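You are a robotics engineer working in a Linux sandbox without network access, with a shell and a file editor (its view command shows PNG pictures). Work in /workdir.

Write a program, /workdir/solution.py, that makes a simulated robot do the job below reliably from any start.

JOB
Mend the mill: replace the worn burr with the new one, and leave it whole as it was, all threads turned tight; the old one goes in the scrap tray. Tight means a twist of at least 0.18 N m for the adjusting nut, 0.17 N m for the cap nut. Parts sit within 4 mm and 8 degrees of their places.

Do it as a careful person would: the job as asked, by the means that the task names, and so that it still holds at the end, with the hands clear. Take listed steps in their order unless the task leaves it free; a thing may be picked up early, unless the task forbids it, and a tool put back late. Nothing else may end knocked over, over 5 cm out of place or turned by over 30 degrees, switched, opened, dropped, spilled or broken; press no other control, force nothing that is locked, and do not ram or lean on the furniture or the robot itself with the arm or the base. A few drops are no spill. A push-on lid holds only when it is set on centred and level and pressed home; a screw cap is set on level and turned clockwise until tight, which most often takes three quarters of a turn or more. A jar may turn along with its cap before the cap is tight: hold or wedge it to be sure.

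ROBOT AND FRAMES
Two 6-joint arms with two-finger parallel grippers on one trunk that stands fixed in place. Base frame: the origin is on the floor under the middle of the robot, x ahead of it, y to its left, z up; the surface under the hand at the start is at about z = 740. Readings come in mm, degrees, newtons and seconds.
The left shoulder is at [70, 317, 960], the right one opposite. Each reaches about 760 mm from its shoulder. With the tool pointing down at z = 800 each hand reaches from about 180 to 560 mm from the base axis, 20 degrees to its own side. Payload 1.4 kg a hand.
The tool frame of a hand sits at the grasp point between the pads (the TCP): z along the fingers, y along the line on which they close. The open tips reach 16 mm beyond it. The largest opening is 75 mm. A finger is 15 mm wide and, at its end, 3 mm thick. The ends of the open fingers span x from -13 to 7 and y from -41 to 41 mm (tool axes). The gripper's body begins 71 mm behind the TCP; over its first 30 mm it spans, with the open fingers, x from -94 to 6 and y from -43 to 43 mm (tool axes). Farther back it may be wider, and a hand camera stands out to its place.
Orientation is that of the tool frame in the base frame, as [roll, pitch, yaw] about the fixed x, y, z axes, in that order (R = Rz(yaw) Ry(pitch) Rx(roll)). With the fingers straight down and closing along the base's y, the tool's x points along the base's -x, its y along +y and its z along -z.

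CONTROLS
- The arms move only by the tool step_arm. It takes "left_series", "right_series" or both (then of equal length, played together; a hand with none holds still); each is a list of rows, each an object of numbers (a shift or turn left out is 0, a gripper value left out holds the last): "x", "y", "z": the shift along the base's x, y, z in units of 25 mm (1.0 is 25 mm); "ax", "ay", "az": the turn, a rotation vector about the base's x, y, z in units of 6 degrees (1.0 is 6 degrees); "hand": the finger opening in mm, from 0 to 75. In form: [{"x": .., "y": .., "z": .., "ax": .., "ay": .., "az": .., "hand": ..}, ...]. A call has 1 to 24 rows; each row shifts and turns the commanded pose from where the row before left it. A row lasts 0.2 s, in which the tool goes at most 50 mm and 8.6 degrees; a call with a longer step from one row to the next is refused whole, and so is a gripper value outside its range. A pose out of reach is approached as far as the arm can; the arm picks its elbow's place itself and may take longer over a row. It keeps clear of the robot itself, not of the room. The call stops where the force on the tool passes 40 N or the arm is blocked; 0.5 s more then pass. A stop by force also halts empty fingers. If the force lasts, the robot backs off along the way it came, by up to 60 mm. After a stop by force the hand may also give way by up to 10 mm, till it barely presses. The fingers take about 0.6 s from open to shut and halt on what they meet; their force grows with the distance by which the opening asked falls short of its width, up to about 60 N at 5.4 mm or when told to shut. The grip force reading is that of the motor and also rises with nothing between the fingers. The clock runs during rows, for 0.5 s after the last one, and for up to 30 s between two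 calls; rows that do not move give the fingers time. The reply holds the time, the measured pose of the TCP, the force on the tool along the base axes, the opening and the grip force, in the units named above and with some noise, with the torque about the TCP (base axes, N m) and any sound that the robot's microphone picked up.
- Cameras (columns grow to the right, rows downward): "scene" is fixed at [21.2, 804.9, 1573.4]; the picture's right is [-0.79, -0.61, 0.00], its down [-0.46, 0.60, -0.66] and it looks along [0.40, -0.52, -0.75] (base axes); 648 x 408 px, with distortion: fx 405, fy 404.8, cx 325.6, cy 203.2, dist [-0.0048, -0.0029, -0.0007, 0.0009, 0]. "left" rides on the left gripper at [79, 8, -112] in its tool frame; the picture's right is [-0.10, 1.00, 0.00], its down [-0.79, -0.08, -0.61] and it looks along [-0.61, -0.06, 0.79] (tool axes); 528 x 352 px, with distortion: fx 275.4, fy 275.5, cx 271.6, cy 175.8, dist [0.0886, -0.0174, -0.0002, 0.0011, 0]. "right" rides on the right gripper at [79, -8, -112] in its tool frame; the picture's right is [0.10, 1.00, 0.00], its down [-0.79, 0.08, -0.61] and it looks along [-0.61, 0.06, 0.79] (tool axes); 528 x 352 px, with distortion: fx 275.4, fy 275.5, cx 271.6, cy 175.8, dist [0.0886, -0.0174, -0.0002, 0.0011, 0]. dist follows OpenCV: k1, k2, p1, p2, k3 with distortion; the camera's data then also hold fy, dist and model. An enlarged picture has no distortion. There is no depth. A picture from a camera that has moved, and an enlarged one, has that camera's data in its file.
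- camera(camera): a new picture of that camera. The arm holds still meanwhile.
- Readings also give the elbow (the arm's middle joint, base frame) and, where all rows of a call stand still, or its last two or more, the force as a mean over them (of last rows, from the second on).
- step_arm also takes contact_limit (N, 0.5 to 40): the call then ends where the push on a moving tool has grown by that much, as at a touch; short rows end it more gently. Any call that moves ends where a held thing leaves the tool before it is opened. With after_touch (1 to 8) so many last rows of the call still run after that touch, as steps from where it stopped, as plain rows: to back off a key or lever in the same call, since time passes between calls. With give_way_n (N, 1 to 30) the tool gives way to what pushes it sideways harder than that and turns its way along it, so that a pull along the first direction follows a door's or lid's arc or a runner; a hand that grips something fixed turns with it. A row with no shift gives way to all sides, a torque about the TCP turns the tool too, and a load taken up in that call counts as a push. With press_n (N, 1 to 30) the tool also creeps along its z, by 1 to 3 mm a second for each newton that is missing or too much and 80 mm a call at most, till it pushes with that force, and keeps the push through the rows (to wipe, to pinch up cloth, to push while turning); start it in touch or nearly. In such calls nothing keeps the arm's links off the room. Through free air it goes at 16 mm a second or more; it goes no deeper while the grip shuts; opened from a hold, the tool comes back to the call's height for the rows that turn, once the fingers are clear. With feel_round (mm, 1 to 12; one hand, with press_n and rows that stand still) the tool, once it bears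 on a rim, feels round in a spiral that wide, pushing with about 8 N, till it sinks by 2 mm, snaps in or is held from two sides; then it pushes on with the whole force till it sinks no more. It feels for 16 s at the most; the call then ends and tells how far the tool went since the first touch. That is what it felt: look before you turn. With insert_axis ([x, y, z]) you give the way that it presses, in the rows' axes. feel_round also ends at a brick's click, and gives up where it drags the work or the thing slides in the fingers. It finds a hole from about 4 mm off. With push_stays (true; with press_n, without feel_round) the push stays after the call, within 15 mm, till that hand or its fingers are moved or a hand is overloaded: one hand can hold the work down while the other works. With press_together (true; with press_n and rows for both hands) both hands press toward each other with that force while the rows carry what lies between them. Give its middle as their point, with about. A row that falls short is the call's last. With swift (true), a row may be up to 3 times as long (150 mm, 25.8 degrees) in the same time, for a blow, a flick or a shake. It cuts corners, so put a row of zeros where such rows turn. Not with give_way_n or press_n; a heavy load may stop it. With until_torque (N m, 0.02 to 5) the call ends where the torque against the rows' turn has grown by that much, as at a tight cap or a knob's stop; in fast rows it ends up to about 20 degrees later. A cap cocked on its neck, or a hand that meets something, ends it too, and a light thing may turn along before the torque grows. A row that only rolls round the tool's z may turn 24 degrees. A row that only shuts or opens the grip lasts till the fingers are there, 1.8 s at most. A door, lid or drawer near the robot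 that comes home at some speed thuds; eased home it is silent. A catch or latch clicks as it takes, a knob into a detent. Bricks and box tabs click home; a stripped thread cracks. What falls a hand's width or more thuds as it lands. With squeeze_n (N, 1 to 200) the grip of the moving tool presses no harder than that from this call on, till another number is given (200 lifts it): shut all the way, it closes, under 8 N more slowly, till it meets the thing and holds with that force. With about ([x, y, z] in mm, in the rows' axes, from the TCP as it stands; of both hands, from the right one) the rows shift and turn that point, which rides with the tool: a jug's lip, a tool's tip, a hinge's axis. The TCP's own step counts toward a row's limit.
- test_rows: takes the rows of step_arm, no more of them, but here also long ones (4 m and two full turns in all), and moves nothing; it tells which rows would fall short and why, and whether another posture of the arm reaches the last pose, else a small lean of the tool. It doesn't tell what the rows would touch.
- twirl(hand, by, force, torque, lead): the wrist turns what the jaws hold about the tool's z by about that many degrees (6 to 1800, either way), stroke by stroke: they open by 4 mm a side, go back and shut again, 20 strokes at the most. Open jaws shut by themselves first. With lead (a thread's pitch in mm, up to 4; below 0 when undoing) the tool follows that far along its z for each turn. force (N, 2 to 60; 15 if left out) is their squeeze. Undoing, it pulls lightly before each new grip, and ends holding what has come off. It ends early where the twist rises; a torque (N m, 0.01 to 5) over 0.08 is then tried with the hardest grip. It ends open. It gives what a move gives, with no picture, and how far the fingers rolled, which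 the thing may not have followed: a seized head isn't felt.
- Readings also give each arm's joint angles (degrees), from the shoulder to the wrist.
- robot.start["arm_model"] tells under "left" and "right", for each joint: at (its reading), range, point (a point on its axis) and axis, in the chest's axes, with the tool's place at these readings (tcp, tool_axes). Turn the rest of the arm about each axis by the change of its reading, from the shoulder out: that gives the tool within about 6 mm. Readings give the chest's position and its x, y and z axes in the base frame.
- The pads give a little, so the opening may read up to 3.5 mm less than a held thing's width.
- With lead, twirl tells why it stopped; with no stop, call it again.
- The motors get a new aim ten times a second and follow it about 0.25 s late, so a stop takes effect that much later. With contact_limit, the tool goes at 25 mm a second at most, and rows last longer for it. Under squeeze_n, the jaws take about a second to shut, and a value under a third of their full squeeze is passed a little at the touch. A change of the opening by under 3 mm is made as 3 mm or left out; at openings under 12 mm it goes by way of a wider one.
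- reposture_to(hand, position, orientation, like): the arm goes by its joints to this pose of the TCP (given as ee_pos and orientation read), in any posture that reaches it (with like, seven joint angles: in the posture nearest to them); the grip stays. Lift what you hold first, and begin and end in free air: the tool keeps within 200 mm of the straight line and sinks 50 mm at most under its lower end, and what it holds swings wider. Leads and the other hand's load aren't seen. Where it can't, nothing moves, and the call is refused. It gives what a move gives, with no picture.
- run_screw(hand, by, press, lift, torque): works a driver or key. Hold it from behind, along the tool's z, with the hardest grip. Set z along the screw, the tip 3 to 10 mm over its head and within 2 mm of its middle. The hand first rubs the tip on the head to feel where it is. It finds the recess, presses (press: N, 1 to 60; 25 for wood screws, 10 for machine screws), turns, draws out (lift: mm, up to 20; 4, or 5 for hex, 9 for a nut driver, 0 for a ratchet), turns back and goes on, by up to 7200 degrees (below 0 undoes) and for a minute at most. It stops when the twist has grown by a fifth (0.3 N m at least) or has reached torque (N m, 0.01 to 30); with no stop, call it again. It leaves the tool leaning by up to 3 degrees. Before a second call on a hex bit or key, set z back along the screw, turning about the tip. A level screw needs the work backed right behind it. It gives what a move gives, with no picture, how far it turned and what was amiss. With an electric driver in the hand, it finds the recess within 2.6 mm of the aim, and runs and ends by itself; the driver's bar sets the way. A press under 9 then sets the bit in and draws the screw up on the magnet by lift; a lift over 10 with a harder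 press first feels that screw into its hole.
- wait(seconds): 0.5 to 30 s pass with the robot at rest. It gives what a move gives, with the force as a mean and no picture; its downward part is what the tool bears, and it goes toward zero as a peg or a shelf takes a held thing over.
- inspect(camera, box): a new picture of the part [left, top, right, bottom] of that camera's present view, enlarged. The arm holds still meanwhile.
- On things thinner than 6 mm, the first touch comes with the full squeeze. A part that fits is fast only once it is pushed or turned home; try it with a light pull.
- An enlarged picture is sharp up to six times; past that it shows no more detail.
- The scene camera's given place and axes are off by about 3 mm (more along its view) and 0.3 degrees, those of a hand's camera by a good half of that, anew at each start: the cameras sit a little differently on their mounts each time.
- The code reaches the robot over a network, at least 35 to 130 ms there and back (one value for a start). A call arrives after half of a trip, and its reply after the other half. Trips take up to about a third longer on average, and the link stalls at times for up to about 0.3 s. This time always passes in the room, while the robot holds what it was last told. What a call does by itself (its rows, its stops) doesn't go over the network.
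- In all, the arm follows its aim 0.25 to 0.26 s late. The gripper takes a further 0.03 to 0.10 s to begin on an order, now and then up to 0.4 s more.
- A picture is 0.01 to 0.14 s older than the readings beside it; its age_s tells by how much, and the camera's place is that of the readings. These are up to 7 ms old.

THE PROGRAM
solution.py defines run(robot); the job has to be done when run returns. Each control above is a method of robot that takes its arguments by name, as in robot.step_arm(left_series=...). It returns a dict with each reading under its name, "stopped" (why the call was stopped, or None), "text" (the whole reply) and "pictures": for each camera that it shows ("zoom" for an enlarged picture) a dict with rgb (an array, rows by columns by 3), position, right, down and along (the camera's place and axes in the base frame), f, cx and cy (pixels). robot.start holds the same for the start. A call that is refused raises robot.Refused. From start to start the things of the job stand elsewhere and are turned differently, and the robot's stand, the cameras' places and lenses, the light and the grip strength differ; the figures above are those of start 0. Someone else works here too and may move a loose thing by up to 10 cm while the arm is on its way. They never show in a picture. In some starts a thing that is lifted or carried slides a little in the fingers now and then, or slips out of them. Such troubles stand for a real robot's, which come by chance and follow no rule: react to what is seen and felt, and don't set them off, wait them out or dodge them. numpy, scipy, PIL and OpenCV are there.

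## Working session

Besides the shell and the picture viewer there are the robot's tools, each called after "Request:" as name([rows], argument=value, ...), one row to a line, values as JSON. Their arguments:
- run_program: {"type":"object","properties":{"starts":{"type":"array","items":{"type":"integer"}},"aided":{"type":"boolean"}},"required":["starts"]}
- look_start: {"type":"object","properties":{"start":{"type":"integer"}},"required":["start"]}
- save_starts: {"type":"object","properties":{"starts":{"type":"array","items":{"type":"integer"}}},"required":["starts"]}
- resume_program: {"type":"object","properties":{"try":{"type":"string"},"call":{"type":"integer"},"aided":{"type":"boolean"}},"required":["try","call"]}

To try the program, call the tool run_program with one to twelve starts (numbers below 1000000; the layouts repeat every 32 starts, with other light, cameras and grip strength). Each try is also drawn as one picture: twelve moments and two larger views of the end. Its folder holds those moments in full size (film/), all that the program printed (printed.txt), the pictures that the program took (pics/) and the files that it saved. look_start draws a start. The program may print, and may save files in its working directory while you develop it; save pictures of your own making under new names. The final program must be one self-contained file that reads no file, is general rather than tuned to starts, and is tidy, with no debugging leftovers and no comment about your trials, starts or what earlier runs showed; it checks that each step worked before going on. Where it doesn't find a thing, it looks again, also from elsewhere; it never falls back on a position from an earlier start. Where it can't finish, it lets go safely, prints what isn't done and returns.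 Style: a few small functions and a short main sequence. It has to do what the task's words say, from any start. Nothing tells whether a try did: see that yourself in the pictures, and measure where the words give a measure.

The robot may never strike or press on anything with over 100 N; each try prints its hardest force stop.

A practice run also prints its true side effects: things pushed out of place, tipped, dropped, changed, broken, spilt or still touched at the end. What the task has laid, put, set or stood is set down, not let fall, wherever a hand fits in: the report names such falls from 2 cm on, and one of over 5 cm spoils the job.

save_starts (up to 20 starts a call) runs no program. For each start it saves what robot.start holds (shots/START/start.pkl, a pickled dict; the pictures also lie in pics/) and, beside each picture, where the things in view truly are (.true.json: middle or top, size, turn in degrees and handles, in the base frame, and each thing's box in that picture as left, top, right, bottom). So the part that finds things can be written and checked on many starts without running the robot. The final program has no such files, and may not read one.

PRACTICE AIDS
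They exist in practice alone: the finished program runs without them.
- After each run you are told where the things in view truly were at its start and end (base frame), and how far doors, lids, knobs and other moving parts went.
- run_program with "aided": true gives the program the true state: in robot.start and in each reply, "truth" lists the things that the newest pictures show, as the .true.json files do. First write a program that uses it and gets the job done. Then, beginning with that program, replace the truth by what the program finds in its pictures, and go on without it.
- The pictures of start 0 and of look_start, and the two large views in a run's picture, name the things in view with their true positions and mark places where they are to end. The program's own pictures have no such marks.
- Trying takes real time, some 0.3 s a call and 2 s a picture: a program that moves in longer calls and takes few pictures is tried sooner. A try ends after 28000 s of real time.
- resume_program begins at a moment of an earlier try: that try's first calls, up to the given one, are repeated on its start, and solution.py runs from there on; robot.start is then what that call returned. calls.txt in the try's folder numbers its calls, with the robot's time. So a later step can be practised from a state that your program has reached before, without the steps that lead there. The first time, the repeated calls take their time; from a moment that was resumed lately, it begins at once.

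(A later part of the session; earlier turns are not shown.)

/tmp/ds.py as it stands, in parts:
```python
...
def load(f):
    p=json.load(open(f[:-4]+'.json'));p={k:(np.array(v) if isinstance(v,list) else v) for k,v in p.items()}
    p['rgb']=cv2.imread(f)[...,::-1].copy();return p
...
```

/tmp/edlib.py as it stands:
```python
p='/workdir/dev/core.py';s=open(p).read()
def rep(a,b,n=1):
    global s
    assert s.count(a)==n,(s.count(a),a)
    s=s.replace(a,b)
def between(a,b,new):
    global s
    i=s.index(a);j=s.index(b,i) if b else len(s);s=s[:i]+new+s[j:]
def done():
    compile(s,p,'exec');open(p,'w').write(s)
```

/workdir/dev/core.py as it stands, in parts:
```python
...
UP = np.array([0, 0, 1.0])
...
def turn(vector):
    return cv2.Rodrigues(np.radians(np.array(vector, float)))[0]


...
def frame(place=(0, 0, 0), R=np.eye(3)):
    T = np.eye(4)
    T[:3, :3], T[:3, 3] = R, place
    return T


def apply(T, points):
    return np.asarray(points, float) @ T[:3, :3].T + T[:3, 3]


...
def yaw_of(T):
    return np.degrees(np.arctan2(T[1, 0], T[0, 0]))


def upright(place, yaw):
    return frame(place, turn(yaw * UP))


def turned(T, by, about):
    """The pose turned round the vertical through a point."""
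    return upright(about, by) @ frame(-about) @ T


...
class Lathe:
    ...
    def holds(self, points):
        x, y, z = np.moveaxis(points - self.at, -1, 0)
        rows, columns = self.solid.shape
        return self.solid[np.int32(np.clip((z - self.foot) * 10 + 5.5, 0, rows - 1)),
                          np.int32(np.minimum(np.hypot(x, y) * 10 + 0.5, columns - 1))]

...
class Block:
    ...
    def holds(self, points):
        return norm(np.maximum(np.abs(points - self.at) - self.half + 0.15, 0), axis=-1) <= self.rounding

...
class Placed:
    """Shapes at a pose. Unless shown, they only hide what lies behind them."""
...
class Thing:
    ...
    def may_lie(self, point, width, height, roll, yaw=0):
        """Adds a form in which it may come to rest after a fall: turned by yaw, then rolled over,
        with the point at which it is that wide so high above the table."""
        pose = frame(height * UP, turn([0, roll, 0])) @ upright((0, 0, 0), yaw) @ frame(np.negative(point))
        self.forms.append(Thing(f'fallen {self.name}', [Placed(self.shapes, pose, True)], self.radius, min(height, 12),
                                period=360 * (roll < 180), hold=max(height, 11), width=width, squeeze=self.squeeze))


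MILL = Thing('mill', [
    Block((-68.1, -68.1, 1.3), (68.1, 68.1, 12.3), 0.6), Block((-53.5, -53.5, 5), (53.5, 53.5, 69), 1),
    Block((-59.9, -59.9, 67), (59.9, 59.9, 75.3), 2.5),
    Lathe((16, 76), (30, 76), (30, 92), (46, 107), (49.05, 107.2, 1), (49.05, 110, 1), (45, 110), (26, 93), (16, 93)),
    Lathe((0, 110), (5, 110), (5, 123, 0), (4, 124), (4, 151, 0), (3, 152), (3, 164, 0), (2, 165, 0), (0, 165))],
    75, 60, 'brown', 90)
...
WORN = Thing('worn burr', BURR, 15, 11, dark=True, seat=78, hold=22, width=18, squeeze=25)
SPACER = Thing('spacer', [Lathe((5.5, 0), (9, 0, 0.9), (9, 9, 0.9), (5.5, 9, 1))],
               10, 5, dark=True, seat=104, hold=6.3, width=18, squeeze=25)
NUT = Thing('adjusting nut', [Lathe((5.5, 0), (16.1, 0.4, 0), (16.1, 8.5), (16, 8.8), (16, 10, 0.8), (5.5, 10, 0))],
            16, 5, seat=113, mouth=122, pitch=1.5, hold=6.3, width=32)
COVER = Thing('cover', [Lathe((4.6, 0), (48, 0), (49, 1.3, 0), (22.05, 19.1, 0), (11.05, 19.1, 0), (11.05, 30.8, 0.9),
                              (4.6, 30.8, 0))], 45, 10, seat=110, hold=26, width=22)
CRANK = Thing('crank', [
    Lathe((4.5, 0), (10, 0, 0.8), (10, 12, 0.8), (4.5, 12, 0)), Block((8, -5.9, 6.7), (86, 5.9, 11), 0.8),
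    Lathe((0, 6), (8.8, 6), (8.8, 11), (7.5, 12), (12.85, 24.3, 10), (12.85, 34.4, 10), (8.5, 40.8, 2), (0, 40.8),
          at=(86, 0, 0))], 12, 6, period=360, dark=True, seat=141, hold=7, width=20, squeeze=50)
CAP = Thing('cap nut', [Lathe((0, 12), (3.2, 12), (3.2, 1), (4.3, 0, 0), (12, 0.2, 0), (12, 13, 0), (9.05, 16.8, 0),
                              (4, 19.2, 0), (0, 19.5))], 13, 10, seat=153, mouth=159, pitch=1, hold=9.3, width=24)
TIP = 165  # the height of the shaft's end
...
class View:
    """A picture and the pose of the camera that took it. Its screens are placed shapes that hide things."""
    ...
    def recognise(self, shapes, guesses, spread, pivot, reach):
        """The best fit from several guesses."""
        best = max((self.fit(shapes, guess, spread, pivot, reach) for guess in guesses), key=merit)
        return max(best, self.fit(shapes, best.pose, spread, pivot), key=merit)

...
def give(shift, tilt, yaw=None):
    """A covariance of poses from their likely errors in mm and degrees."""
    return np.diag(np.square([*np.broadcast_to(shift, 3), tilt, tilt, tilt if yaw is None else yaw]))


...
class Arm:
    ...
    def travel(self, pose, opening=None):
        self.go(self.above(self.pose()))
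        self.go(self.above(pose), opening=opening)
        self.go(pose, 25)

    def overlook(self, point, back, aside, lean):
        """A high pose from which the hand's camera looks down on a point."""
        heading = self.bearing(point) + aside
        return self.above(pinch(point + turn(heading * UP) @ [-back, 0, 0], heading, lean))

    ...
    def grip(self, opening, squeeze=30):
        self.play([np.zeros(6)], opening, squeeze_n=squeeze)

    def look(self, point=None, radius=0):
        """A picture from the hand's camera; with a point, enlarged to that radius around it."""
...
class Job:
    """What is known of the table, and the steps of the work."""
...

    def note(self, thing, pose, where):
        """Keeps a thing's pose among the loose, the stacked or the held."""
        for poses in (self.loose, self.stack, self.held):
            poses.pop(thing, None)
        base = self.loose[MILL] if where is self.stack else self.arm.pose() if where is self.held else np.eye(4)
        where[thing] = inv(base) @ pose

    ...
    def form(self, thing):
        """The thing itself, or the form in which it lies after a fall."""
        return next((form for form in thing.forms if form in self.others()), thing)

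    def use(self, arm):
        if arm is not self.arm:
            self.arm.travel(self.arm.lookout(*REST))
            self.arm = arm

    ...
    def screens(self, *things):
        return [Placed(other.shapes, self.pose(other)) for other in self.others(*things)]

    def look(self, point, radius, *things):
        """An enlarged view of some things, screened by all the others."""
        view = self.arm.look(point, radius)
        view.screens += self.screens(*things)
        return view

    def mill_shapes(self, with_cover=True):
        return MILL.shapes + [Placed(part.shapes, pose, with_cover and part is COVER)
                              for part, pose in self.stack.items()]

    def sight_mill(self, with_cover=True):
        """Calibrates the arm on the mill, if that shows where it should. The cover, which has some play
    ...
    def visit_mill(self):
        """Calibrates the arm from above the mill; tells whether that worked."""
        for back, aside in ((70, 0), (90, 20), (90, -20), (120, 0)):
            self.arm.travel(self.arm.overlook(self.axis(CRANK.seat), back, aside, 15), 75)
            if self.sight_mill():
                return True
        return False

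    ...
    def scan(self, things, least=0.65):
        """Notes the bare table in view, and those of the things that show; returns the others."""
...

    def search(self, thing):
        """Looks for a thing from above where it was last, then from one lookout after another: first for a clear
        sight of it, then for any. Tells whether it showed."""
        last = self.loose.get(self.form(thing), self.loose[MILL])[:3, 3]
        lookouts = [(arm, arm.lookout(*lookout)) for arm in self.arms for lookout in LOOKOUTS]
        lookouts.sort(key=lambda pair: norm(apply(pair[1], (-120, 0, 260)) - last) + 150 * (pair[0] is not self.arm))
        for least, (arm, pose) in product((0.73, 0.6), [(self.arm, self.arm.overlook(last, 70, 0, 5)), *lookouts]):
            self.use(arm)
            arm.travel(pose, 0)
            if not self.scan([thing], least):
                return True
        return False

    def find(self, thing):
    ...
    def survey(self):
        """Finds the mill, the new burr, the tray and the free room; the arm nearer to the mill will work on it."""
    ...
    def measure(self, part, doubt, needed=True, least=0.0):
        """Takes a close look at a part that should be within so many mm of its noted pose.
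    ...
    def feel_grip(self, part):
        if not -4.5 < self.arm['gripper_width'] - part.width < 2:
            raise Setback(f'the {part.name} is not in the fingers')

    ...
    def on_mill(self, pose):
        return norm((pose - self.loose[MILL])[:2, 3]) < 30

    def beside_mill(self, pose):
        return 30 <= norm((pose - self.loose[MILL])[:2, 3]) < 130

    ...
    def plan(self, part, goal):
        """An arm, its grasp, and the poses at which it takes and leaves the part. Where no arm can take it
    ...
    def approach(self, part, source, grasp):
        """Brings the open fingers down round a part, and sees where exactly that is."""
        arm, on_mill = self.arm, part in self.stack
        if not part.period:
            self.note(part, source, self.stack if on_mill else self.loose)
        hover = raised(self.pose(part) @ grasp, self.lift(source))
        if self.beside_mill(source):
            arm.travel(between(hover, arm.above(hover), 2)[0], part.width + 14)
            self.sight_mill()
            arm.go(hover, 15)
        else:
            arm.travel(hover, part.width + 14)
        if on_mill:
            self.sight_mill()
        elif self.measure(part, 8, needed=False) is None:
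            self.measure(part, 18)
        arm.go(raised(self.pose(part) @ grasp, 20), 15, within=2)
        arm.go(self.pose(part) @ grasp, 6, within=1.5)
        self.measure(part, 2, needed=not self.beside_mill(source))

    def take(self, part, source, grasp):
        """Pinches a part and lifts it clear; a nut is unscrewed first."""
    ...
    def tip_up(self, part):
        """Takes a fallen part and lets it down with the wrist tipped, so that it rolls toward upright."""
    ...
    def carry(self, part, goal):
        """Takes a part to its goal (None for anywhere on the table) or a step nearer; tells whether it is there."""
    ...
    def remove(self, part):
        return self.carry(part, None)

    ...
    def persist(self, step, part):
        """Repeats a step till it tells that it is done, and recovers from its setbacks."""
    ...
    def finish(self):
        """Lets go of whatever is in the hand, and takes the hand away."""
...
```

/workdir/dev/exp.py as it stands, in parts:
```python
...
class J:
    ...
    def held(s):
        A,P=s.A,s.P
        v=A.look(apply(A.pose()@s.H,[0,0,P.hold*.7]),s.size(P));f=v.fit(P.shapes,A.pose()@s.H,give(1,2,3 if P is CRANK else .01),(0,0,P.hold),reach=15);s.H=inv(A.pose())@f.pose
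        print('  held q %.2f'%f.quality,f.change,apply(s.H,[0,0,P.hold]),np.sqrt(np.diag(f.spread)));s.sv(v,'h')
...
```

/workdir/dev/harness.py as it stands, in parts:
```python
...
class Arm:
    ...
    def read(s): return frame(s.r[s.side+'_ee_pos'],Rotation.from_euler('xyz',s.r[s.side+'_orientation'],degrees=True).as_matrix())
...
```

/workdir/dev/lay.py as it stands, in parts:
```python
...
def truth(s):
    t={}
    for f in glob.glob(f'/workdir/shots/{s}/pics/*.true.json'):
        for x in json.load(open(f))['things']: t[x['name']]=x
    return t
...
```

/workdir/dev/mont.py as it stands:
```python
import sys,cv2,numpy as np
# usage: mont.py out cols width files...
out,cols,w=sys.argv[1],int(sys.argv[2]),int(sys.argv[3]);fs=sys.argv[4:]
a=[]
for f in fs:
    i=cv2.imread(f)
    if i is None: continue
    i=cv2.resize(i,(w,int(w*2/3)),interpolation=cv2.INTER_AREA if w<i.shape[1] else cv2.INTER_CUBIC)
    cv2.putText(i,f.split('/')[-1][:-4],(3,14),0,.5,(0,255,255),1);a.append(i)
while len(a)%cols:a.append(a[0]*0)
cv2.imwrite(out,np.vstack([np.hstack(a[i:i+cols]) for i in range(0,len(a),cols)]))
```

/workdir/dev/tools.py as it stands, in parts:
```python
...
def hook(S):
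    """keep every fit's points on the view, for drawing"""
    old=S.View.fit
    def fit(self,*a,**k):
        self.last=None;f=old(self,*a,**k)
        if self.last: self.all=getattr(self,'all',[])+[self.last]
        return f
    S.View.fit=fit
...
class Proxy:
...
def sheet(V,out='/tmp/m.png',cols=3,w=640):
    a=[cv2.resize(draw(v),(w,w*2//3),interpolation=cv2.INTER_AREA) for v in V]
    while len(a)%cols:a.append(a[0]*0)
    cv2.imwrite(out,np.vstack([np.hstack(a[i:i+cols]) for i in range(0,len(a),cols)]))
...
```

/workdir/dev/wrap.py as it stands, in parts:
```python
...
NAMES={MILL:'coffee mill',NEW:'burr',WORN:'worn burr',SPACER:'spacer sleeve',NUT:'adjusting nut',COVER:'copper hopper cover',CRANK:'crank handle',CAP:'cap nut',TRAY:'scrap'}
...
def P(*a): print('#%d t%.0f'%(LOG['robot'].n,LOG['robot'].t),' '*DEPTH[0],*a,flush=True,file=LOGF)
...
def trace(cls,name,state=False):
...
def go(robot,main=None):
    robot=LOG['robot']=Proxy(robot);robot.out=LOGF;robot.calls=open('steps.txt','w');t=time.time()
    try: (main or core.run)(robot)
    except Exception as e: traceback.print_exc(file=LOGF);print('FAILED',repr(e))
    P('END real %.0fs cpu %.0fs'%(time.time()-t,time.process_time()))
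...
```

```bash
cd /workdir; cat > dev/near.py <<'EOF'
import glob,subprocess,sys
def near(run,c,b,a):
    n=lambda f:int(f.split('/')[-1].split('_')[0])
    fs=[f for f in sorted(glob.glob(f'runs/{run}/pics/*.png'),key=n) if n(f)>0]
    calls=[l.split() for l in open(f'runs/{run}/calls.txt')]
    pc=[int(l[0]) for l in calls if l[3] in('camera','inspect')]
    k=sum(p<=c for p in pc)
    return fs[k-b:k+a]
if __name__=='__main__':
    fs=[]
    for spec in sys.argv[3:]:
        run,c,b,a=spec.split(',');fs+=near(run,int(c),int(b),int(a))
    subprocess.run(['python3','dev/mont.py','/tmp/m.png',sys.argv[1],sys.argv[2],*fs])
EOF
for s in 260 263 265 266 268 270; do echo == $s $(grep wait runs/057_start$s/calls.txt | tr '\n' ';'); done
```

```text
== 260 323 441.6 s wait;673 919.0 s wait;1094 1467.8 s wait;1532 2026.7 s wait;
== 263 628 929.7 s wait;1410 2016.8 s wait;
== 265 637 891.5 s wait;719 953.6 s wait;1381 1868.8 s wait;
== 266 634 889.6 s wait;1309 1815.5 s wait;
== 268 282 406.1 s wait;1742 2301.5 s wait;
== 270 500 772.1 s wait;880 1196.3 s wait;1261 1621.1 s wait;1640 2042.2 s wait;2021 2461.9 s wait;2403 2886.8 s wait;2782 3294.6 s wait;3161 3690.4 s wait;3546 4099.4 s wait;
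```

```bash
cd /workdir; python3 dev/near.py 4 380 057_start270,500,3,5; awk '$1>=484 && $1<=506' runs/057_start270/calls.txt | tr '\n' ';'
```

```text
484 746.3 s step_arm;485 747.3 s step_arm;486 751.0 s step_arm;487 751.8 s step_arm;488 753.2 s step_arm;489 757.3 s step_arm;490 758.5 s step_arm;491 759.7 s step_arm;492 761.0 s step_arm;493 762.4 s step_arm;494 763.8 s step_arm;495 765.2 s step_arm;496 766.7 s step_arm;497 767.7 s step_arm;498 767.8 s inspect;499 770.5 s step_arm;500 772.1 s wait;501 773.3 s step_arm;502 774.2 s step_arm;503 776.4 s step_arm;504 777.3 s step_arm;505 777.4 s inspect;506 778.4 s inspect;
```

View /tmp/m.png

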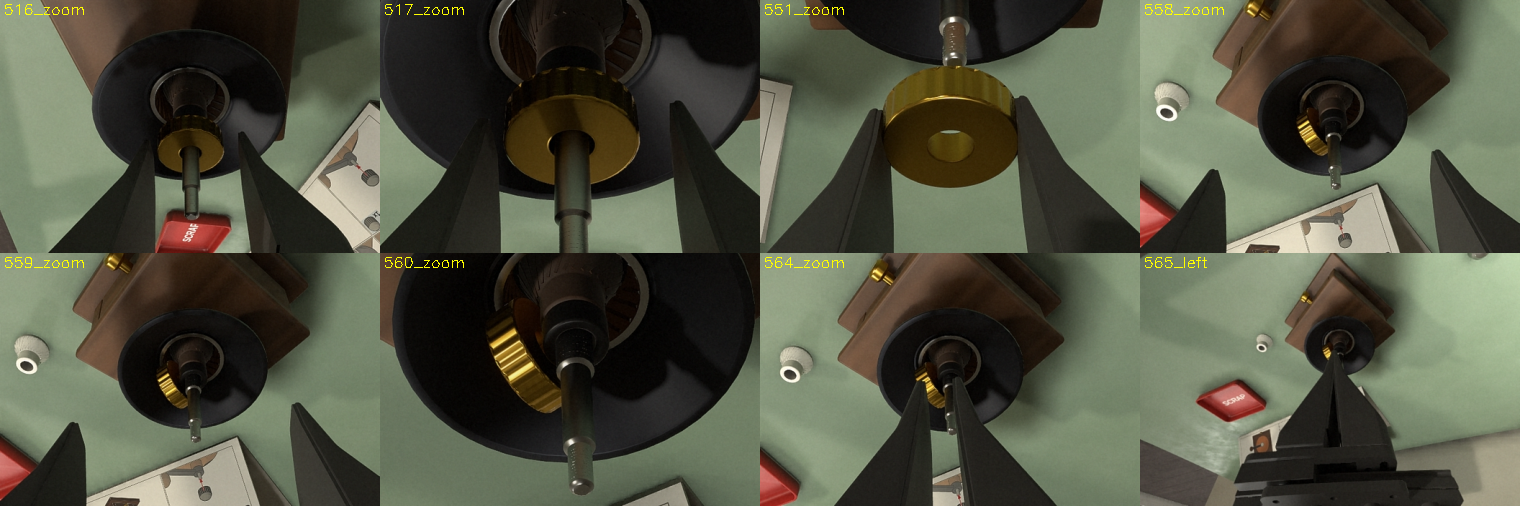

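```bash
cd /workdir; cat dev/dv.sh; cat dev/wrap.py; ls runs | grep 055; tail -n 60 runs/055_start216/solution.py; nproc
```

```text
#!/bin/bash
printf "import sys;sys.path.insert(0,'/workdir/dev')\nfrom wrap import *\ndef run(robot): go(robot)\n" > /workdir/solution.py
"""dev wrapper: logs what core does"""
import sys,time,pickle,traceback;sys.path.insert(0,'/workdir/dev')
import core;from core import *;import tools;from tools import Proxy,draw
import numpy as np
hook=tools.hook;hook(core)
LOG=dict(robot=None,views=[],job=None)
NAMES={MILL:'coffee mill',NEW:'burr',WORN:'worn burr',SPACER:'spacer sleeve',NUT:'adjusting nut',COVER:'copper hopper cover',CRANK:'crank handle',CAP:'cap nut',TRAY:'scrap'}
def nm(shapes):
    if isinstance(shapes[0],Gripper): return 'grip'
    for t in NAMES:
        for k,f in enumerate(t.forms):
            if shapes is f.shapes: return (t.name.split()[-1] if t not in(CAP,) else 'cap')+(str(k) if k else '')
    return 'mill'
DEPTH=[0]
LOGF=open('log.txt','a')
def P(*a): print('#%d t%.0f'%(LOG['robot'].n,LOG['robot'].t),' '*DEPTH[0],*a,flush=True,file=LOGF)
ofit=View.fit;orec=View.recognise;INREC=[0]
def keep(v,name,f):
    k=len(LOG['views']);LOG['views'].append(1)
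    im=draw(v,1.5);cv2.putText(im,f"#{LOG['robot'].n} {name} q{f.quality:.2f}",(5,25),0,.8,(0,255,255),2)
    cv2.imwrite(f"v{LOG['robot'].n:04d}_{k:03d}_{name}.jpg",im)
    P('see',name,'q%.2f'%f.quality,f.change.round(1),'n',len(v.all[-1]['u']) if v.all else 0)
def dump(kind,v,shapes,a,k,f):
    pickle.dump((kind,nm(shapes),LOG['robot'].n,v.picture,v.pose,v.screens,shapes,a,k,tuple(f),dict(LOG['robot'].truth)),FITF);FITF.flush()
FITF=open('fits.pkl','ab')
def spy(name,tag):
    old=getattr(View,name)
    def g(s,shapes,*a,**k):
        INREC[0]+=1
        try: f=old(s,shapes,*a,**k)
        finally: INREC[0]-=1
        if name=='fit' and s.last: s.last['fit']=f
        if not INREC[0]:
            s.all=[L for L in getattr(s,'all',[]) if L.get('fit') is f]
            keep(s,nm(shapes)+tag,f);dump(name,s,shapes,a,k,f)
        return f
    setattr(View,name,g)
spy('fit','F');spy('recognise','');spy('refine','C')
def short(x):
    if isinstance(x,Thing): return x.name
    if isinstance(x,Arm): return x.side
    if isinstance(x,dict): return '{}'
    if isinstance(x,np.ndarray) and x.shape==(4,4): return f'{x[:3,3].round(1)}y{yaw_of(x):.0f}t{np.degrees(np.arccos(min(1,abs(x[2,2])))):.0f}'
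    if isinstance(x,(tuple,list)): return '('+', '.join(map(short,x))+')'
    if isinstance(x,(float,np.floating)): return '%.2f'%x
    return str(x)
def trace(cls,name,state=False):
    old=getattr(cls,name)
    def f(s,*a,**k):
        if cls is Job: LOG['job']=s
        P(name,*map(short,a),*[f'{n}={short(v)}' for n,v in k.items()]);DEPTH[0]+=1
        try: r=old(s,*a,**k)
        finally: DEPTH[0]-=1
        A=s.arm if cls is Job else s
        if r is not None or state: P('=>',short(r),*([ 'F',A['contact_force'],A['wrist_torque'],'w',A['gripper_width']] if state else []))
        return r
    f.__name__=name;setattr(cls,name,f)
for n in 'survey crank_error seize lock search tip_up plan_tipping check_tray empty_hand get_bearings plan take draw_up put_in_tray let_go set_down put_on unscrew screw tighten swing_crank recover carry'.split():
    if hasattr(Job,n): trace(Job,n)
for n in 'slide twist close_on'.split(): trace(Job,n,True)
ocal=Arm.calibrate
def cal(s,*a,**k):
    r=ocal(s,*a,**k)
    if r and s.maha>4: P('maha %.1f'%s.maha)
    return r
Arm.calibrate=cal
THINGS=[f for t in NAMES for f in t.forms]
class Pk(pickle.Pickler):
    def persistent_id(s,o):
        if isinstance(o,Thing): return THINGS.index(o)
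        if isinstance(o,Proxy): return 'robot'
class Un(pickle.Unpickler):
    def persistent_load(s,i): return LOG['robot'] if i=='robot' else THINGS[i]
def checkpoint(job,tag):
    r=LOG['robot'];P('CHECKPOINT',r.all,tag)
    with open(f'ck{r.all}.pkl','wb') as f: Pk(f).dump((job,r.n,r.all,r.truth))
def restore(path):
    job,n,al,tr=Un(open(path,'rb')).load();r=LOG['robot'];r.n,r.all,r.truth=n,al,tr;LOG['job']=job
    return job
def before(cls,name,fn):
    old=getattr(cls,name)
    def f(s,*a,**k):
        fn(s,*a,**k);return old(s,*a,**k)
    f.__name__=name;setattr(cls,name,f)
def after(cls,name,fn):
    old=getattr(cls,name)
    def f(s,*a,**k):
        r=old(s,*a,**k);fn(s,*a,**k);return r
    f.__name__=name;setattr(cls,name,f)
before(Job,'persist',lambda j,st,p: checkpoint(j,st.__name__+' '+p.name))
before(Job,'recover',lambda j,p: checkpoint(j,'recover '+p.name))
def crank_truth(j,nut,*a,**k):
    if nut is CAP and j.crank_yaw is not None and NEW in j.stack:
        r=LOG['robot'];r.camera(camera='scene');t=r.truth
        if 'crank handle' in t: P('TRUTH crank',t['crank handle']['yaw'],t['crank handle']['tilt'],'cap z',t['cap nut']['foot_top_z'],'mill',t['coffee mill']['yaw'])
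def watch_crank():
    for n in('twist','tighten'): after(Job,n,crank_truth)
    before(Job,'screw',crank_truth)
def go(robot,main=None):
    robot=LOG['robot']=Proxy(robot);robot.out=LOGF;robot.calls=open('steps.txt','w');t=time.time()
    try: (main or core.run)(robot)
    except Exception as e: traceback.print_exc(file=LOGF);print('FAILED',repr(e))
    P('END real %.0fs cpu %.0fs'%(time.time()-t,time.process_time()))
def tilt_truth(j,part):
    r=LOG['robot'];t=r.truth.get(NAMES[part]);P('TRUTH',part.name,t and (t['centre'],t['tilt']),'seen as',part.forms.index(j.form(part)))
def topple(j,part,k):
    """experiment: let a part fall over"""
    pose=j.pose(part)
    hold,heads=(KNOB,(90,-90)) if part is CRANK else (part.hold,(0,))
    for (first,last),arm,h in product([(42,-30),(35,-30)] if k%2==0 else [(-20,48),(-10,48),(0,48),(42,-30)],j.arms,heads):
        grasp=pinch(hold,h,first);src=j.stance(arm,part,pose,grasp,10,yaw_of(pose) if part is CRANK else None,True)
        if src is None: continue
        tipped=pinch(hold,h,last);tg=j.destination(arm,part,tipped,None,arm)
        if tg is not None: break
    else: return P('NO TOPPLE')
    j.use(arm);w=part.width
    if part is CRANK: part.width=26
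    try:
        j.take(part,src,grasp);arm.go(arm.above(arm.pose()));j.held[part]=inv(tipped)
        arm.travel(raised(tg,35+20*k)@tipped);j.let_go(part,j.loose)
    finally: part.width=w
    j.note(part,tg,j.loose);arm.call('wait',seconds=2)
def right(j,part):
    def step(p):
        tilt_truth(j,p)
        if j.form(p) is p: return True
        j.tip_up(p)
    step.__name__='right'
    try: j.find(part);j.persist(step,part)
    except Trouble as e: P('GAVEUP',e);j.empty_hand(j.form(part));return False
    return True
055_start216
055_start229
055_start240
055_start244
import sys;sys.path.insert(0,'/workdir/dev')
from wrap import *
trace(Job,'has_risen');trace(Job,'shows_on_mill')
def main(robot):
    job=Job(robot);job.survey()
    steps=[(job.examine, CRANK),(job.remove, CAP), (job.remove, CRANK), (job.remove, COVER), (job.remove, NUT), (job.remove, SPACER),(job.scrap, WORN)]
    odraw=Job.draw_up;dropped=set()
    def draw(s,part):
        on=part in s.stack;r=odraw(s,part)
        if r and on and part not in dropped:
            dropped.add(part)
            s.arm.go(raised(s.arm.pose(),-14),5)
            P('DROP',part.name,short(s.pose(part)));s.arm.grip(part.width+14);s.feel_grip(part)
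        return r
    Job.draw_up=draw
    for st in steps:
        job.persist(*st)
        part=st[1]
        if part not in job.stack:
            P('ABSENT',part.name);T=job.pose(part);job.use(job.arms[0])
            job.note(part,upright(job.axis(part.mouth),0),job.stack);job.shows_on_mill(part);job.note(part,T,job.loose)
    job.finish()
def run(robot): go(robot,main)
2
```

```bash
cd /workdir; python3 dev/near.py 5 270 057_start260,323,1,4 057_start260,673,1,4 057_start268,282,1,4 057_start263,628,2,3 057_start265,637,2,3
```

```text
(no output)
```

View /tmp/m.png

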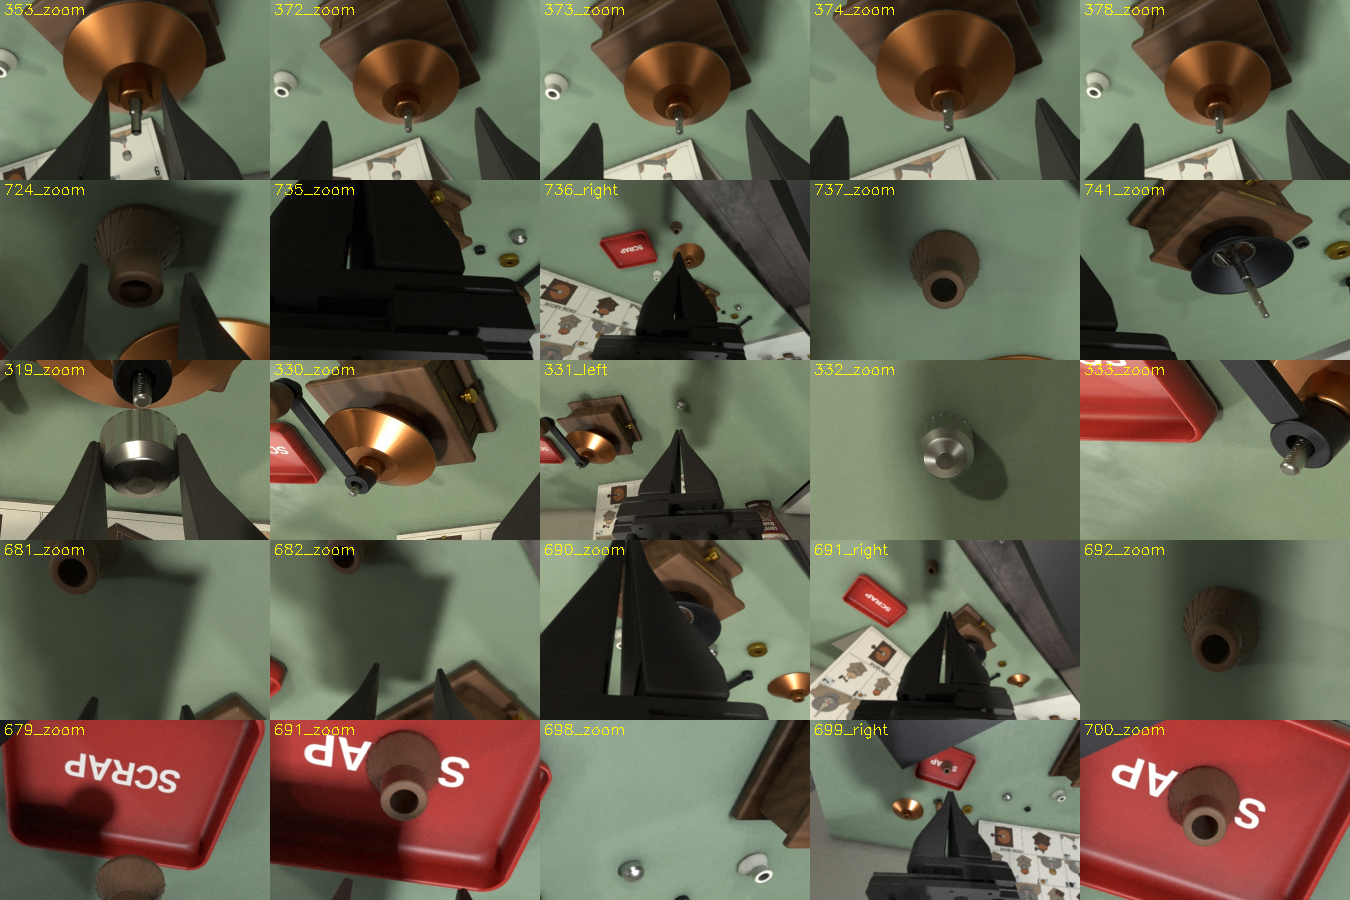

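```bash
cd /workdir; cat dev/tools.py; grep -h CHECKPOINT runs/055_start240/log.txt runs/055_start229/log.txt runs/055_start244/log.txt| cut -c1-80; python3 - <<'EOF'
import sys,pickle;sys.path.insert(0,'dev')
import core
f=open('runs/055_start240/fits.pkl','rb')
try:
    for i in range(10000):
        r=pickle.load(f)
        if r[1]=='nut': last=r
except Exception as e: print(repr(e))
print(last[-1].get('adjusting nut'))
EOF
```

```text
import pickle,sys,os,time
import numpy as np,cv2
np.set_printoptions(precision=2,suppress=True,linewidth=220)
def draw(v,k=2):
    im=cv2.resize(v.picture['rgb'][:,:,::-1],None,fx=k,fy=k,interpolation=cv2.INTER_CUBIC);im=(255*(im/255.)**.75).astype(np.uint8)
    for L in getattr(v,'all',[]):
        for u,ok in zip(L['u'],L['ok']):
            cv2.circle(im,tuple(np.int32(((u+.5)*k-.5)*16)),18,(255,255,0) if ok else (255,0,255),-1,cv2.LINE_AA,4)
    return im
def hook(S):
    """keep every fit's points on the view, for drawing"""
    old=S.View.fit
    def fit(self,*a,**k):
        self.last=None;f=old(self,*a,**k)
        if self.last: self.all=getattr(self,'all',[])+[self.last]
        return f
    S.View.fit=fit
def save(v,name): cv2.imwrite(name+'.png',draw(v))
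class Proxy:
    LIMIT=3600
    """robot wrapper: keeps truth, lets a resumed run have the layout's start"""
    def __init__(s,robot,shot=None):
        s.T0=time.time();s.robot=robot;s.start=robot.start;s.truth={};s.n=0;s.all=0;s.last=None;s.t=0;s.out=sys.stdout;s.calls=None
        if shot is not None: s.start=pickle.load(open(f'/workdir/shots/{shot}/start.pkl','rb'))
    def __getattr__(s,name):
        if name=='Refused': return s.robot.Refused
        def f(**k):
            if time.time()-s.T0>s.LIMIT: raise RuntimeError('dev time limit')
            r=getattr(s.robot,name)(**k);s.n+=name!='test_rows';s.all+=1;s.last=r;s.t=r.get('time',s.t)
            for t in r.get('truth') or []: s.truth[t['name']]=t
            if s.calls and name!='test_rows':
                for sd in('left','right'):
                    if sd+'_series' in k:
                        d=np.sum([[w.get(c,0) for c in('x','y','z','ax','ay','az')] for w in k[sd+'_series']],0)*np.repeat([25,6],3)
                        print(s.n,'%.0f'%s.t,sd[0],len(k[sd+'_series']),d.round(1),'->',*[np.array(r[sd+'_'+c]) for c in('ee_pos','orientation','contact_force','wrist_torque','gripper_width')],file=s.calls,flush=True)
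            if r.get('stopped'): print('   STOP',r['stopped'][:110],file=s.out)
            ex=[l for l in r['text'].split('\n') if any(w in l.lower() for w in('sound','heard','click','thud','crack'))]
            if ex: print('   SOUND',ex,file=s.out)
            return r
        return f
    def tr(s,n):
        t=s.truth.get(n);return t and (t['centre'],t['yaw'],t['tilt'],t['foot_top_z'])
def show(A,n=''):
    print(n,'#%d'%A.robot.n,A.pose()[:3,3],'F',A['contact_force'],A['wrist_torque'],'w',A['gripper_width'],A['finger_force'])
def sheet(V,out='/tmp/m.png',cols=3,w=640):
    a=[cv2.resize(draw(v),(w,w*2//3),interpolation=cv2.INTER_AREA) for v in V]
    while len(a)%cols:a.append(a[0]*0)
    cv2.imwrite(out,np.vstack([np.hstack(a[i:i+cols]) for i in range(0,len(a),cols)]))
def boot(robot,core,side='left',shot=14,M=None,errors=None):
    robot=Proxy(robot,shot);A=core.Arm(robot,side);A.find_mount(A.wide);A.call('wait',seconds=.5)
    A.errors[:]=[-1.65,-0.05,0.76,0.35,-4.06,0.54,0,0,0,0,0,0,2.78,4.25,0.47,-0.31,-1.7,-1.2];A.spread[:6,:6]*=.01;A.spread[12:,12:]*=.1
    return robot,A
#75 t78  CHECKPOINT 75 examine crank
#80 t83  CHECKPOINT 80 remove cap nut
#253 t375  CHECKPOINT 253 recover cap nut
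#309 t427  CHECKPOINT 309 remove crank
#350 t470  CHECKPOINT 350 recover crank
#477 t663  CHECKPOINT 486 recover crank
#534 t756  CHECKPOINT 549 recover crank
#589 t834  CHECKPOINT 607 recover crank
#644 t896  CHECKPOINT 670 recover crank
#680 t944  CHECKPOINT 709 recover crank
#726 t1003  CHECKPOINT 761 recover crank
#788 t1081  CHECKPOINT 830 recover crank
#113 t124  CHECKPOINT 113 examine crank
#118 t128  CHECKPOINT 118 remove cap nut
#280 t407  CHECKPOINT 280 recover cap nut
#333 t459  CHECKPOINT 333 remove crank
#381 t509  CHECKPOINT 381 recover crank
#631 t795  CHECKPOINT 631 recover crank
#872 t1060  CHECKPOINT 872 recover crank
#81 t87  CHECKPOINT 81 examine crank
#86 t92  CHECKPOINT 86 remove cap nut
#262 t394  CHECKPOINT 262 recover cap nut
#319 t454  CHECKPOINT 319 remove crank
#360 t498  CHECKPOINT 360 recover crank
#397 t545  CHECKPOINT 397 recover crank
#595 t823  CHECKPOINT 598 remove cover
#618 t852  CHECKPOINT 621 recover cover
#678 t913  CHECKPOINT 682 remove adjusting nut
#829 t1189  CHECKPOINT 834 recover adjusting nut
#889 t1253  CHECKPOINT 895 remove spacer
#925 t1290  CHECKPOINT 931 recover spacer
#988 t1351  CHECKPOINT 995 scrap worn burr
#1022 t1389  CHECKPOINT 1030 recover worn burr
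EOFError('Ran out of input')Traceback (most recent call last):
  File "<stdin>", line 9, in <module>
NameError: name 'last' is not defined. Did you mean: 'list'?
```

```bash
cd /workdir; python3 - <<'EOF'
import sys,pickle;sys.path.insert(0,'dev')
import core
f=open('runs/055_start244/fits.pkl','rb')
try:
    for i in range(10000):
        r=pickle.load(f)
        if r[1]=='nut': last=r
except Exception as e: print(repr(e))
print(last[-1].get('adjusting nut'));print(last[-1].get('coffee mill'))
EOF
grep -l "restore(" runs/*/solution.py | tail -3; f=$(grep -l "restore(" runs/*/solution.py | tail -1); cat $f; cat runs/057_start270/pics/560_zoom.json | tr -d ' \n'; ls shots | tr '\n' ' '
```

```text
EOFError('Ran out of input')
{'name': 'adjusting nut', 'centre': [277.0, -612.0, 745.0], 'size': [32.0, 32.0, 10.0], 'yaw': -74.0, 'tilt': 0, 'foot_top_z': [740.0, 750.0]}
{'name': 'coffee mill', 'centre': [394.0, -79.0, 822.0], 'size': [136.0, 136.0, 165.0], 'yaw': -136.0, 'tilt': 0, 'foot_top_z': [740.0, 905.0]}
runs/039_start104/solution.py
runs/040_start104/solution.py
runs/041_start104/solution.py
import sys;sys.path.insert(0,'/workdir/dev')
from wrap import *
Proxy.LIMIT=1200
def main(robot):
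    keep=list(THINGS);THINGS[:]=[f for f in keep if f not in CAP.forms[2:4]]
    j=restore('/workdir/runs/037_start104/ck1157.pkl');THINGS[:]=keep
    for a in j.arms: a.note(robot.start)
    j.recover(CAP);j.persist(j.fit,CAP);j.persist(j.lock,CAP);j.finish()
def run(robot): go(robot,main)
{"position":[257.9,242.1,1064.7],"right":[0.4256,0.8994,0.1],"down":[0.505,-0.3277,0.7985],"along":[0.7509,-0.2893,-0.5936],"f":1377.8,"cx":247.2,"cy":438.8,"age_s":0.034}0 1 10 11 12 13 14 15 16 17 18 19 2 20 204 21 215 216 22 23 24 25 26 27 28 29 3 30 31 4 5 6 7 8 9 
```

```bash
cd /workdir; python3 - <<'EOF'
exec(open('/tmp/edlib.py').read())
rep('''    def search(self, thing):
        """Looks for a thing from above where it was last, then from one lookout after another: first for a clear
        sight of it, then for any. Tells whether it showed."""
''', '''    def hopper_poses(self, part):
        """The poses in which a part may come to rest in the hopper: for each tilt the lowest, all round the shaft."""
        axis, solid = self.axis(0), Placed(self.screens(*part.forms), np.eye(4))
        places = axis + np.array([(r, 0, z) for z in range(86, 130, 2) for r in range(12, 36, 2)])
        for R in (turn([0, roll, 0]) for roll in range(10, 360, 20)):
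            body = (part.skin - part.middle) @ R.T
            place = next(place for place in places if not solid.holds(place + body).any())
            yield from (turned(frame(place, R) @ frame(-part.middle), by, axis) for by in range(0, 360, 24))

    def shows_in_hopper(self, part, least):
        """Tells whether a part has fallen into the open hopper, and if so notes the form in which it lies there."""
        self.use(self.arms[0])
        if COVER in self.stack or part.radius > 20 or not self.visit_mill():
            return False
        view = self.look(self.axis(105), 50, *part.forms)
        fit = view.recognise(part.shapes, self.hopper_poses(part), give(3, 10, 0.01), part.middle, 0)
        point = apply(fit.pose, part.hold)
        if fit.quality < least or fit.count < 35 + 1.5 * part.radius or not 10 < norm((point - self.axis(0))[:2]) < 45:
            return False
        x, y, z = fit.pose[:3, 2]
        self.forget(self.form(part))
        part.may_lie(part.hold, part.width, 16, np.degrees(np.arccos(z)))
        self.loose[part.forms[-1]] = upright(point - 16 * UP, np.degrees(np.arctan2(y, x)))
        return True

    def search(self, thing):
        """Looks for a thing from above where it was last, from one lookout after another, and in the hopper:
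        first for a clear sight of it, then for any. Tells whether it showed."""
''')
rep('''        for least, (arm, pose) in product((0.73, 0.6), [(self.arm, self.arm.overlook(last, 70, 0, 5)), *lookouts]):
            self.use(arm)
            arm.travel(pose, 0)
            if not self.scan([thing], least):
                return True
        return False
''', '''        lookouts.insert(0, (self.arm, self.arm.overlook(last, 70, 0, 5)))
        for least in (0.73, 0.6):
            for arm, pose in lookouts:
                self.use(arm)
                arm.travel(pose, 0)
                if not self.scan([thing], least):
                    return True
            if self.shows_in_hopper(thing, least):
                return True
        return False
''')
rep('''    def note(self, thing, pose, where):
        """Keeps a thing's pose among the loose, the stacked or the held."""
        for poses in (self.loose, self.stack, self.held):
            poses.pop(thing, None)
''', '''    def forget(self, thing):
        for poses in (self.loose, self.stack, self.held):
            poses.pop(thing, None)

    def note(self, thing, pose, where):
        """Keeps a thing's pose among the loose, the stacked or the held."""
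        self.forget(thing)
''')
rep("[:2, 3]) < 30\n", "[:2, 3]) < 45\n")
rep("return 30 <= norm(", "return 45 <= norm(")
rep('''        if on_mill:
            self.sight_mill()
        elif self.measure(part, 8''', '''        if self.on_mill(source):
            self.sight_mill()
        elif self.measure(part, 8''')
done()
EOF
cat > /tmp/t1.py <<'EOF'
import sys,json,time;sys.path.insert(0,'/workdir/dev')
import core,tools;from core import *;from PIL import Image
tools.hook(core)
def load(n):
    p=json.load(open(f'/workdir/runs/057_start270/pics/{n}_zoom.json'));p['rgb']=np.array(Image.open(f'/workdir/runs/057_start270/pics/{n}_zoom.png').convert('RGB'));return View(p)
j=Job.__new__(Job);j.loose={MILL:upright((427,182,740),-64)};j.held={}
j.stack={part: frame(part.seat * UP) for part in (WORN, SPACER)}
t=time.time();P=list(j.hopper_poses(NUT));print(time.time()-t,[(apply(p,NUT.middle)-j.axis(0))[::2].round() .tolist() for p in P[::15]])
v=load(559)
f=v.recognise(j.mill_shapes(),[upright((427,182,740),-64)],give(25,4),(0,0,130),45);print(f.quality,f.count)
v.pose=j.loose[MILL]@inv(f.pose)@v.pose;v.screens=j.screens(NUT);v.all=[]
t=time.time();F=[v.fit(NUT.shapes,p,give(3,10,.01),NUT.middle,0) for p in P];print(time.time()-t)
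F.sort(key=merit,reverse=True)
for f in F[:12]: print('%.2f'%f.quality,f.count,apply(f.pose,NUT.middle).round(1),f.pose[:3,2].round(2))
v.all=[];v.fit(NUT.shapes,F[0].pose,give(3,10,.01),NUT.middle,0);tools.sheet([v],cols=1,w=800)
EOF
python3 /tmp/t1.py
```

```text
0.4028599262237549 [[24.0, 108.0], [20.0, 108.0], [18.0, 106.0], [12.0, 108.0], [12.0, 108.0], [16.0, 108.0], [20.0, 106.0], [22.0, 102.0], [22.0, 104.0], [24.0, 110.0], [20.0, 110.0], [18.0, 108.0], [14.0, 108.0], [14.0, 108.0], [18.0, 108.0], [22.0, 106.0], [24.0, 100.0], [24.0, 104.0]]
0.7060240963855422 293
5.654391765594482
0.96 55 [429.6 169.2 847.1] [ 0.23 -0.97  0.06]
0.95 53 [429.  169.5 847.8] [ 0.23 -0.97  0.06]
0.84 51 [428.  171.5 851. ] [ 0.3  -0.95  0.05]
0.83 49 [427.4 170.9 850.6] [ 0.27 -0.96  0.07]
0.84 37 [437.2 167.5 846.7] [ 0.26 -0.94  0.24]
0.85 35 [430.8 168.5 845.4] [-0.21  0.98 -0.04]
0.79 37 [436.9 167.5 848.3] [ 0.22 -0.94  0.27]
0.67 43 [428.1 168.3 848.9] [ 0.23  0.82 -0.53]
0.67 46 [409.9 178.2 847.9] [0.86 0.45 0.24]
0.66 59 [411.2 188.8 854.1] [-0.88  0.44  0.17]
0.65 67 [410.6 189.3 853.3] [ 0.74 -0.64 -0.18]
0.65 46 [416.7 169.5 844.7] [-0.51 -0.79 -0.34]
```

```bash
cd /workdir; python3 - <<'EOF'
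exec(open('/tmp/edlib.py').read())
between('    def shows_in_hopper(', '    def search(self', '''    def shows_in_hopper(self, part):
        """Tells whether a part has fallen into the open hopper, and if so notes the form in which it lies there."""
        for aside in () if COVER in self.stack or part.radius > 20 else (0, 30, -30):
            self.use(self.arms[0])
            self.arm.travel(self.arm.overlook(self.axis(CRANK.seat), 60, aside, 10), 75)
            self.sight_mill()
            view = self.look(self.axis(105), 42, *part.forms)
            fit = view.recognise(part.shapes, self.hopper_poses(part), give(3, 10, 0.01), part.middle, 0)
            point, (x, y, z) = apply(fit.pose, part.hold), fit.pose[:3, 2]
            if fit.quality > 0.8 and fit.count > 45 and 10 < norm((point - self.axis(0))[:2]) < 45:
                self.forget(self.form(part))
                part.may_lie(part.hold, part.width, 16, np.degrees(np.arccos(z)))
                self.loose[part.forms[-1]] = upright(point - 16 * UP, np.degrees(np.arctan2(y, x)))
                return True
        return False

''')
rep("self.shows_in_hopper(thing, least)", "self.shows_in_hopper(thing)")
done()
EOF
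cat > solution.py <<'EOF'
import sys;sys.path.insert(0,'/workdir/dev')
from wrap import *
import wrap as W
W.checkpoint=lambda j,tag: P('STEP',tag)
Proxy.LIMIT=1100
trace(Job,'shows_in_hopper');trace(Job,'measure')
def main(robot):
    job=Job(robot);job.survey()
    for st in [(job.examine, CRANK),(job.remove, CAP), (job.remove, CRANK), (job.remove, COVER)]: job.persist(*st)
    rng=np.random.default_rng(int(job.axis(0)[0]))
    osearch=Job.search
    def search(s,thing):
        ok=thing.radius<20 and s.shows_in_hopper(thing)
        t=robot.truth.get(NAMES[thing]);m=robot.truth['coffee mill']
        if t: P('TRUTH',thing.name,np.subtract(t['centre'],[*m['centre'][:2],740]),t['tilt'],'seen',ok and (s.pose(s.form(thing))[:3,3]+16*UP-s.axis(0)).round(1))
        return ok or osearch(s,thing)
    Job.search=search
    for part,n in ((NUT,3),(SPACER,2),(WORN,2)):
        for k in range(n):
            todo=[1]
            def step(p):
                if job.form(p) is not p: return job.tip_up(p)
                if not todo: return p not in job.stack or job.remove(p)
                if p in job.stack: arm,grasp,source,target,reached=job.plan(p,None)
                else:
                    arm,grasp,source,target,reached=job.plan(p,MILL)
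                    if reached is not MILL: job.carry(p,MILL);return False
                job.use(arm);job.take(p,source,grasp)
                off=turn(rng.uniform(0,360)*UP)@[rng.uniform(7,20),0,0]
                T=upright(job.axis(TIP+15)+off,yaw_of(source if job.on_mill(source) else target))
                arm.travel(T@inv(job.held[p]));todo.clear()
                P('DROP',p.name,off.round());arm.grip(p.width+14);job.feel_grip(p)
            step.__name__='drop'
            job.persist(step,part);P('RECOVERED',part.name)
    job.finish()
def run(robot): go(robot,main)
EOF
```

```text
(no output)
```

Request:
run_program(starts=[270,257,265], aided=true)

```text
start 270: the program ran to its end; ended at 802 s after 534 calls; force stops 0; side effects: none; picture: runs/058_start270/film.png
truly, at the start (base frame, mm): coffee mill middle [427.0, 182.0, 822.0], turned -64.0 degrees; grounds drawer middle [412.0, 175.0, 772.0], turned -64.0 degrees; burr middle [417.0, 31.0, 753.0], turned -149.0 degrees; copper hopper cover middle [427.0, 182.0, 865.0], turned -64.0 degrees; crank handle middle [446.0, 142.0, 901.0], turned -64.0 degrees; cap nut middle [427.0, 182.0, 903.0], turned -64.0 degrees; scrap top [524.0, -142.0, 744.0], turned 93.0 degrees; scrap tray middle [524.0, -142.0, 751.0], turned 93.0 degrees; leaflet middle [731.0, -34.0, 873.0], turned -83.0 degrees
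truly, at the end (base frame, mm): coffee mill middle [427.0, 182.0, 822.0], turned -64.0 degrees; grounds drawer middle [413.0, 175.0, 772.0], turned -64.0 degrees; grinding ring middle [427.0, 182.0, 824.0], turned -64.0 degrees; burr middle [417.0, 31.0, 753.0], turned -149.0 degrees; spacer sleeve middle [426.0, 182.0, 849.0], turned -63.0 degrees; adjusting nut middle [451.0, 179.0, 842.0], turned 146.0 degrees; cap nut middle [422.0, 397.0, 750.0], turned 48.0 degrees; worn burr middle [426.0, 182.0, 831.0], turned -63.0 degrees; scrap top [524.0, -142.0, 744.0], turned 93.0 degrees; scrap tray middle [524.0, -142.0, 751.0], turned 93.0 degrees
Another go: the adjusting nut is not in the fingers.
FAILED TypeError("cannot pickle 'generator' object")

start 257: the program ran to its end; ended at 749 s after 502 calls; force stops 0; side effects: none; picture: runs/058_start257/film.png
truly, at the start (base frame, mm): coffee mill middle [492.0, 304.0, 822.0], turned -60.0 degrees; grounds drawer middle [479.0, 296.0, 772.0], turned -60.0 degrees; burr middle [580.0, 158.0, 753.0], turned -161.0 degrees; copper hopper cover middle [492.0, 304.0, 865.0], turned -60.0 degrees; crank handle middle [515.0, 265.0, 901.0], turned -60.0 degrees; cap nut middle [492.0, 304.0, 903.0], turned -60.0 degrees; scrap top [497.0, -36.0, 744.0], turned 100.0 degrees; scrap tray middle [497.0, -36.0, 751.0], turned 100.0 degrees
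truly, at the end (base frame, mm): coffee mill middle [492.0, 304.0, 822.0], turned -60.0 degrees; grounds drawer middle [479.0, 296.0, 772.0], turned -60.0 degrees; grinding ring middle [493.0, 304.0, 824.0], turned -60.0 degrees; burr middle [580.0, 158.0, 753.0], turned -161.0 degrees; spacer sleeve middle [492.0, 304.0, 848.0], turned -63.0 degrees; copper hopper cover middle [396.0, 580.0, 755.0], turned -45.0 degrees; crank handle middle [434.0, 119.0, 760.0], turned -26.0 degrees; adjusting nut middle [485.0, 327.0, 842.0], turned 116.0 degrees; cap nut middle [410.0, 486.0, 750.0], turned 141.0 degrees; worn burr middle [493.0, 303.0, 831.0], turned -59.0 degrees; scrap top [497.0, -36.0, 744.0], turned 100.0 degrees; scrap tray middle [497.0, -36.0, 751.0], turned 100.0 degrees
Another go: the adjusting nut is not in the fingers.
FAILED TypeError("cannot pickle 'generator' object")

start 265: the program ran to its end; ended at 739 s after 498 calls; force stops 0; side effects: none; picture: runs/058_start265/film.png
truly, at the start (base frame, mm): coffee mill middle [340.0, -66.0, 822.0], turned -114.0 degrees; grounds drawer middle [325.0, -59.0, 772.0], turned -114.0 degrees; burr middle [454.0, -131.0, 753.0], turned 11.0 degrees; copper hopper cover middle [340.0, -66.0, 865.0], turned -114.0 degrees; crank handle middle [321.0, -106.0, 901.0], turned -114.0 degrees; cap nut middle [340.0, -66.0, 903.0], turned -114.0 degrees; scrap top [233.0, -389.0, 744.0], turned -135.0 degrees; scrap tray middle [233.0, -389.0, 751.0], turned -135.0 degrees; leaflet middle [667.0, -253.0, 873.0], turned -127.0 degrees
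truly, at the end (base frame, mm): coffee mill middle [340.0, -66.0, 822.0], turned -114.0 degrees; grounds drawer middle [325.0, -59.0, 772.0], turned -114.0 degrees; grinding ring middle [340.0, -65.0, 824.0], turned -114.0 degrees; burr middle [454.0, -131.0, 753.0], turned 11.0 degrees; spacer sleeve middle [340.0, -66.0, 848.0], turned -99.0 degrees; copper hopper cover middle [326.0, -563.0, 755.0], turned 157.0 degrees; crank handle middle [365.0, -473.0, 760.0], turned 148.0 degrees; adjusting nut middle [323.0, -84.0, 842.0], turned -47.0 degrees; cap nut middle [400.0, -260.0, 750.0], turned -70.0 degrees; worn burr middle [340.0, -65.0, 831.0], turned -114.0 degrees; scrap tray middle [233.0, -389.0, 751.0], turned -135.0 degrees; leaflet middle [667.0, -253.0, 873.0], turned -127.0 degrees
Another go: the adjusting nut is not in the fingers.
FAILED TypeError("cannot pickle 'generator' object")
```

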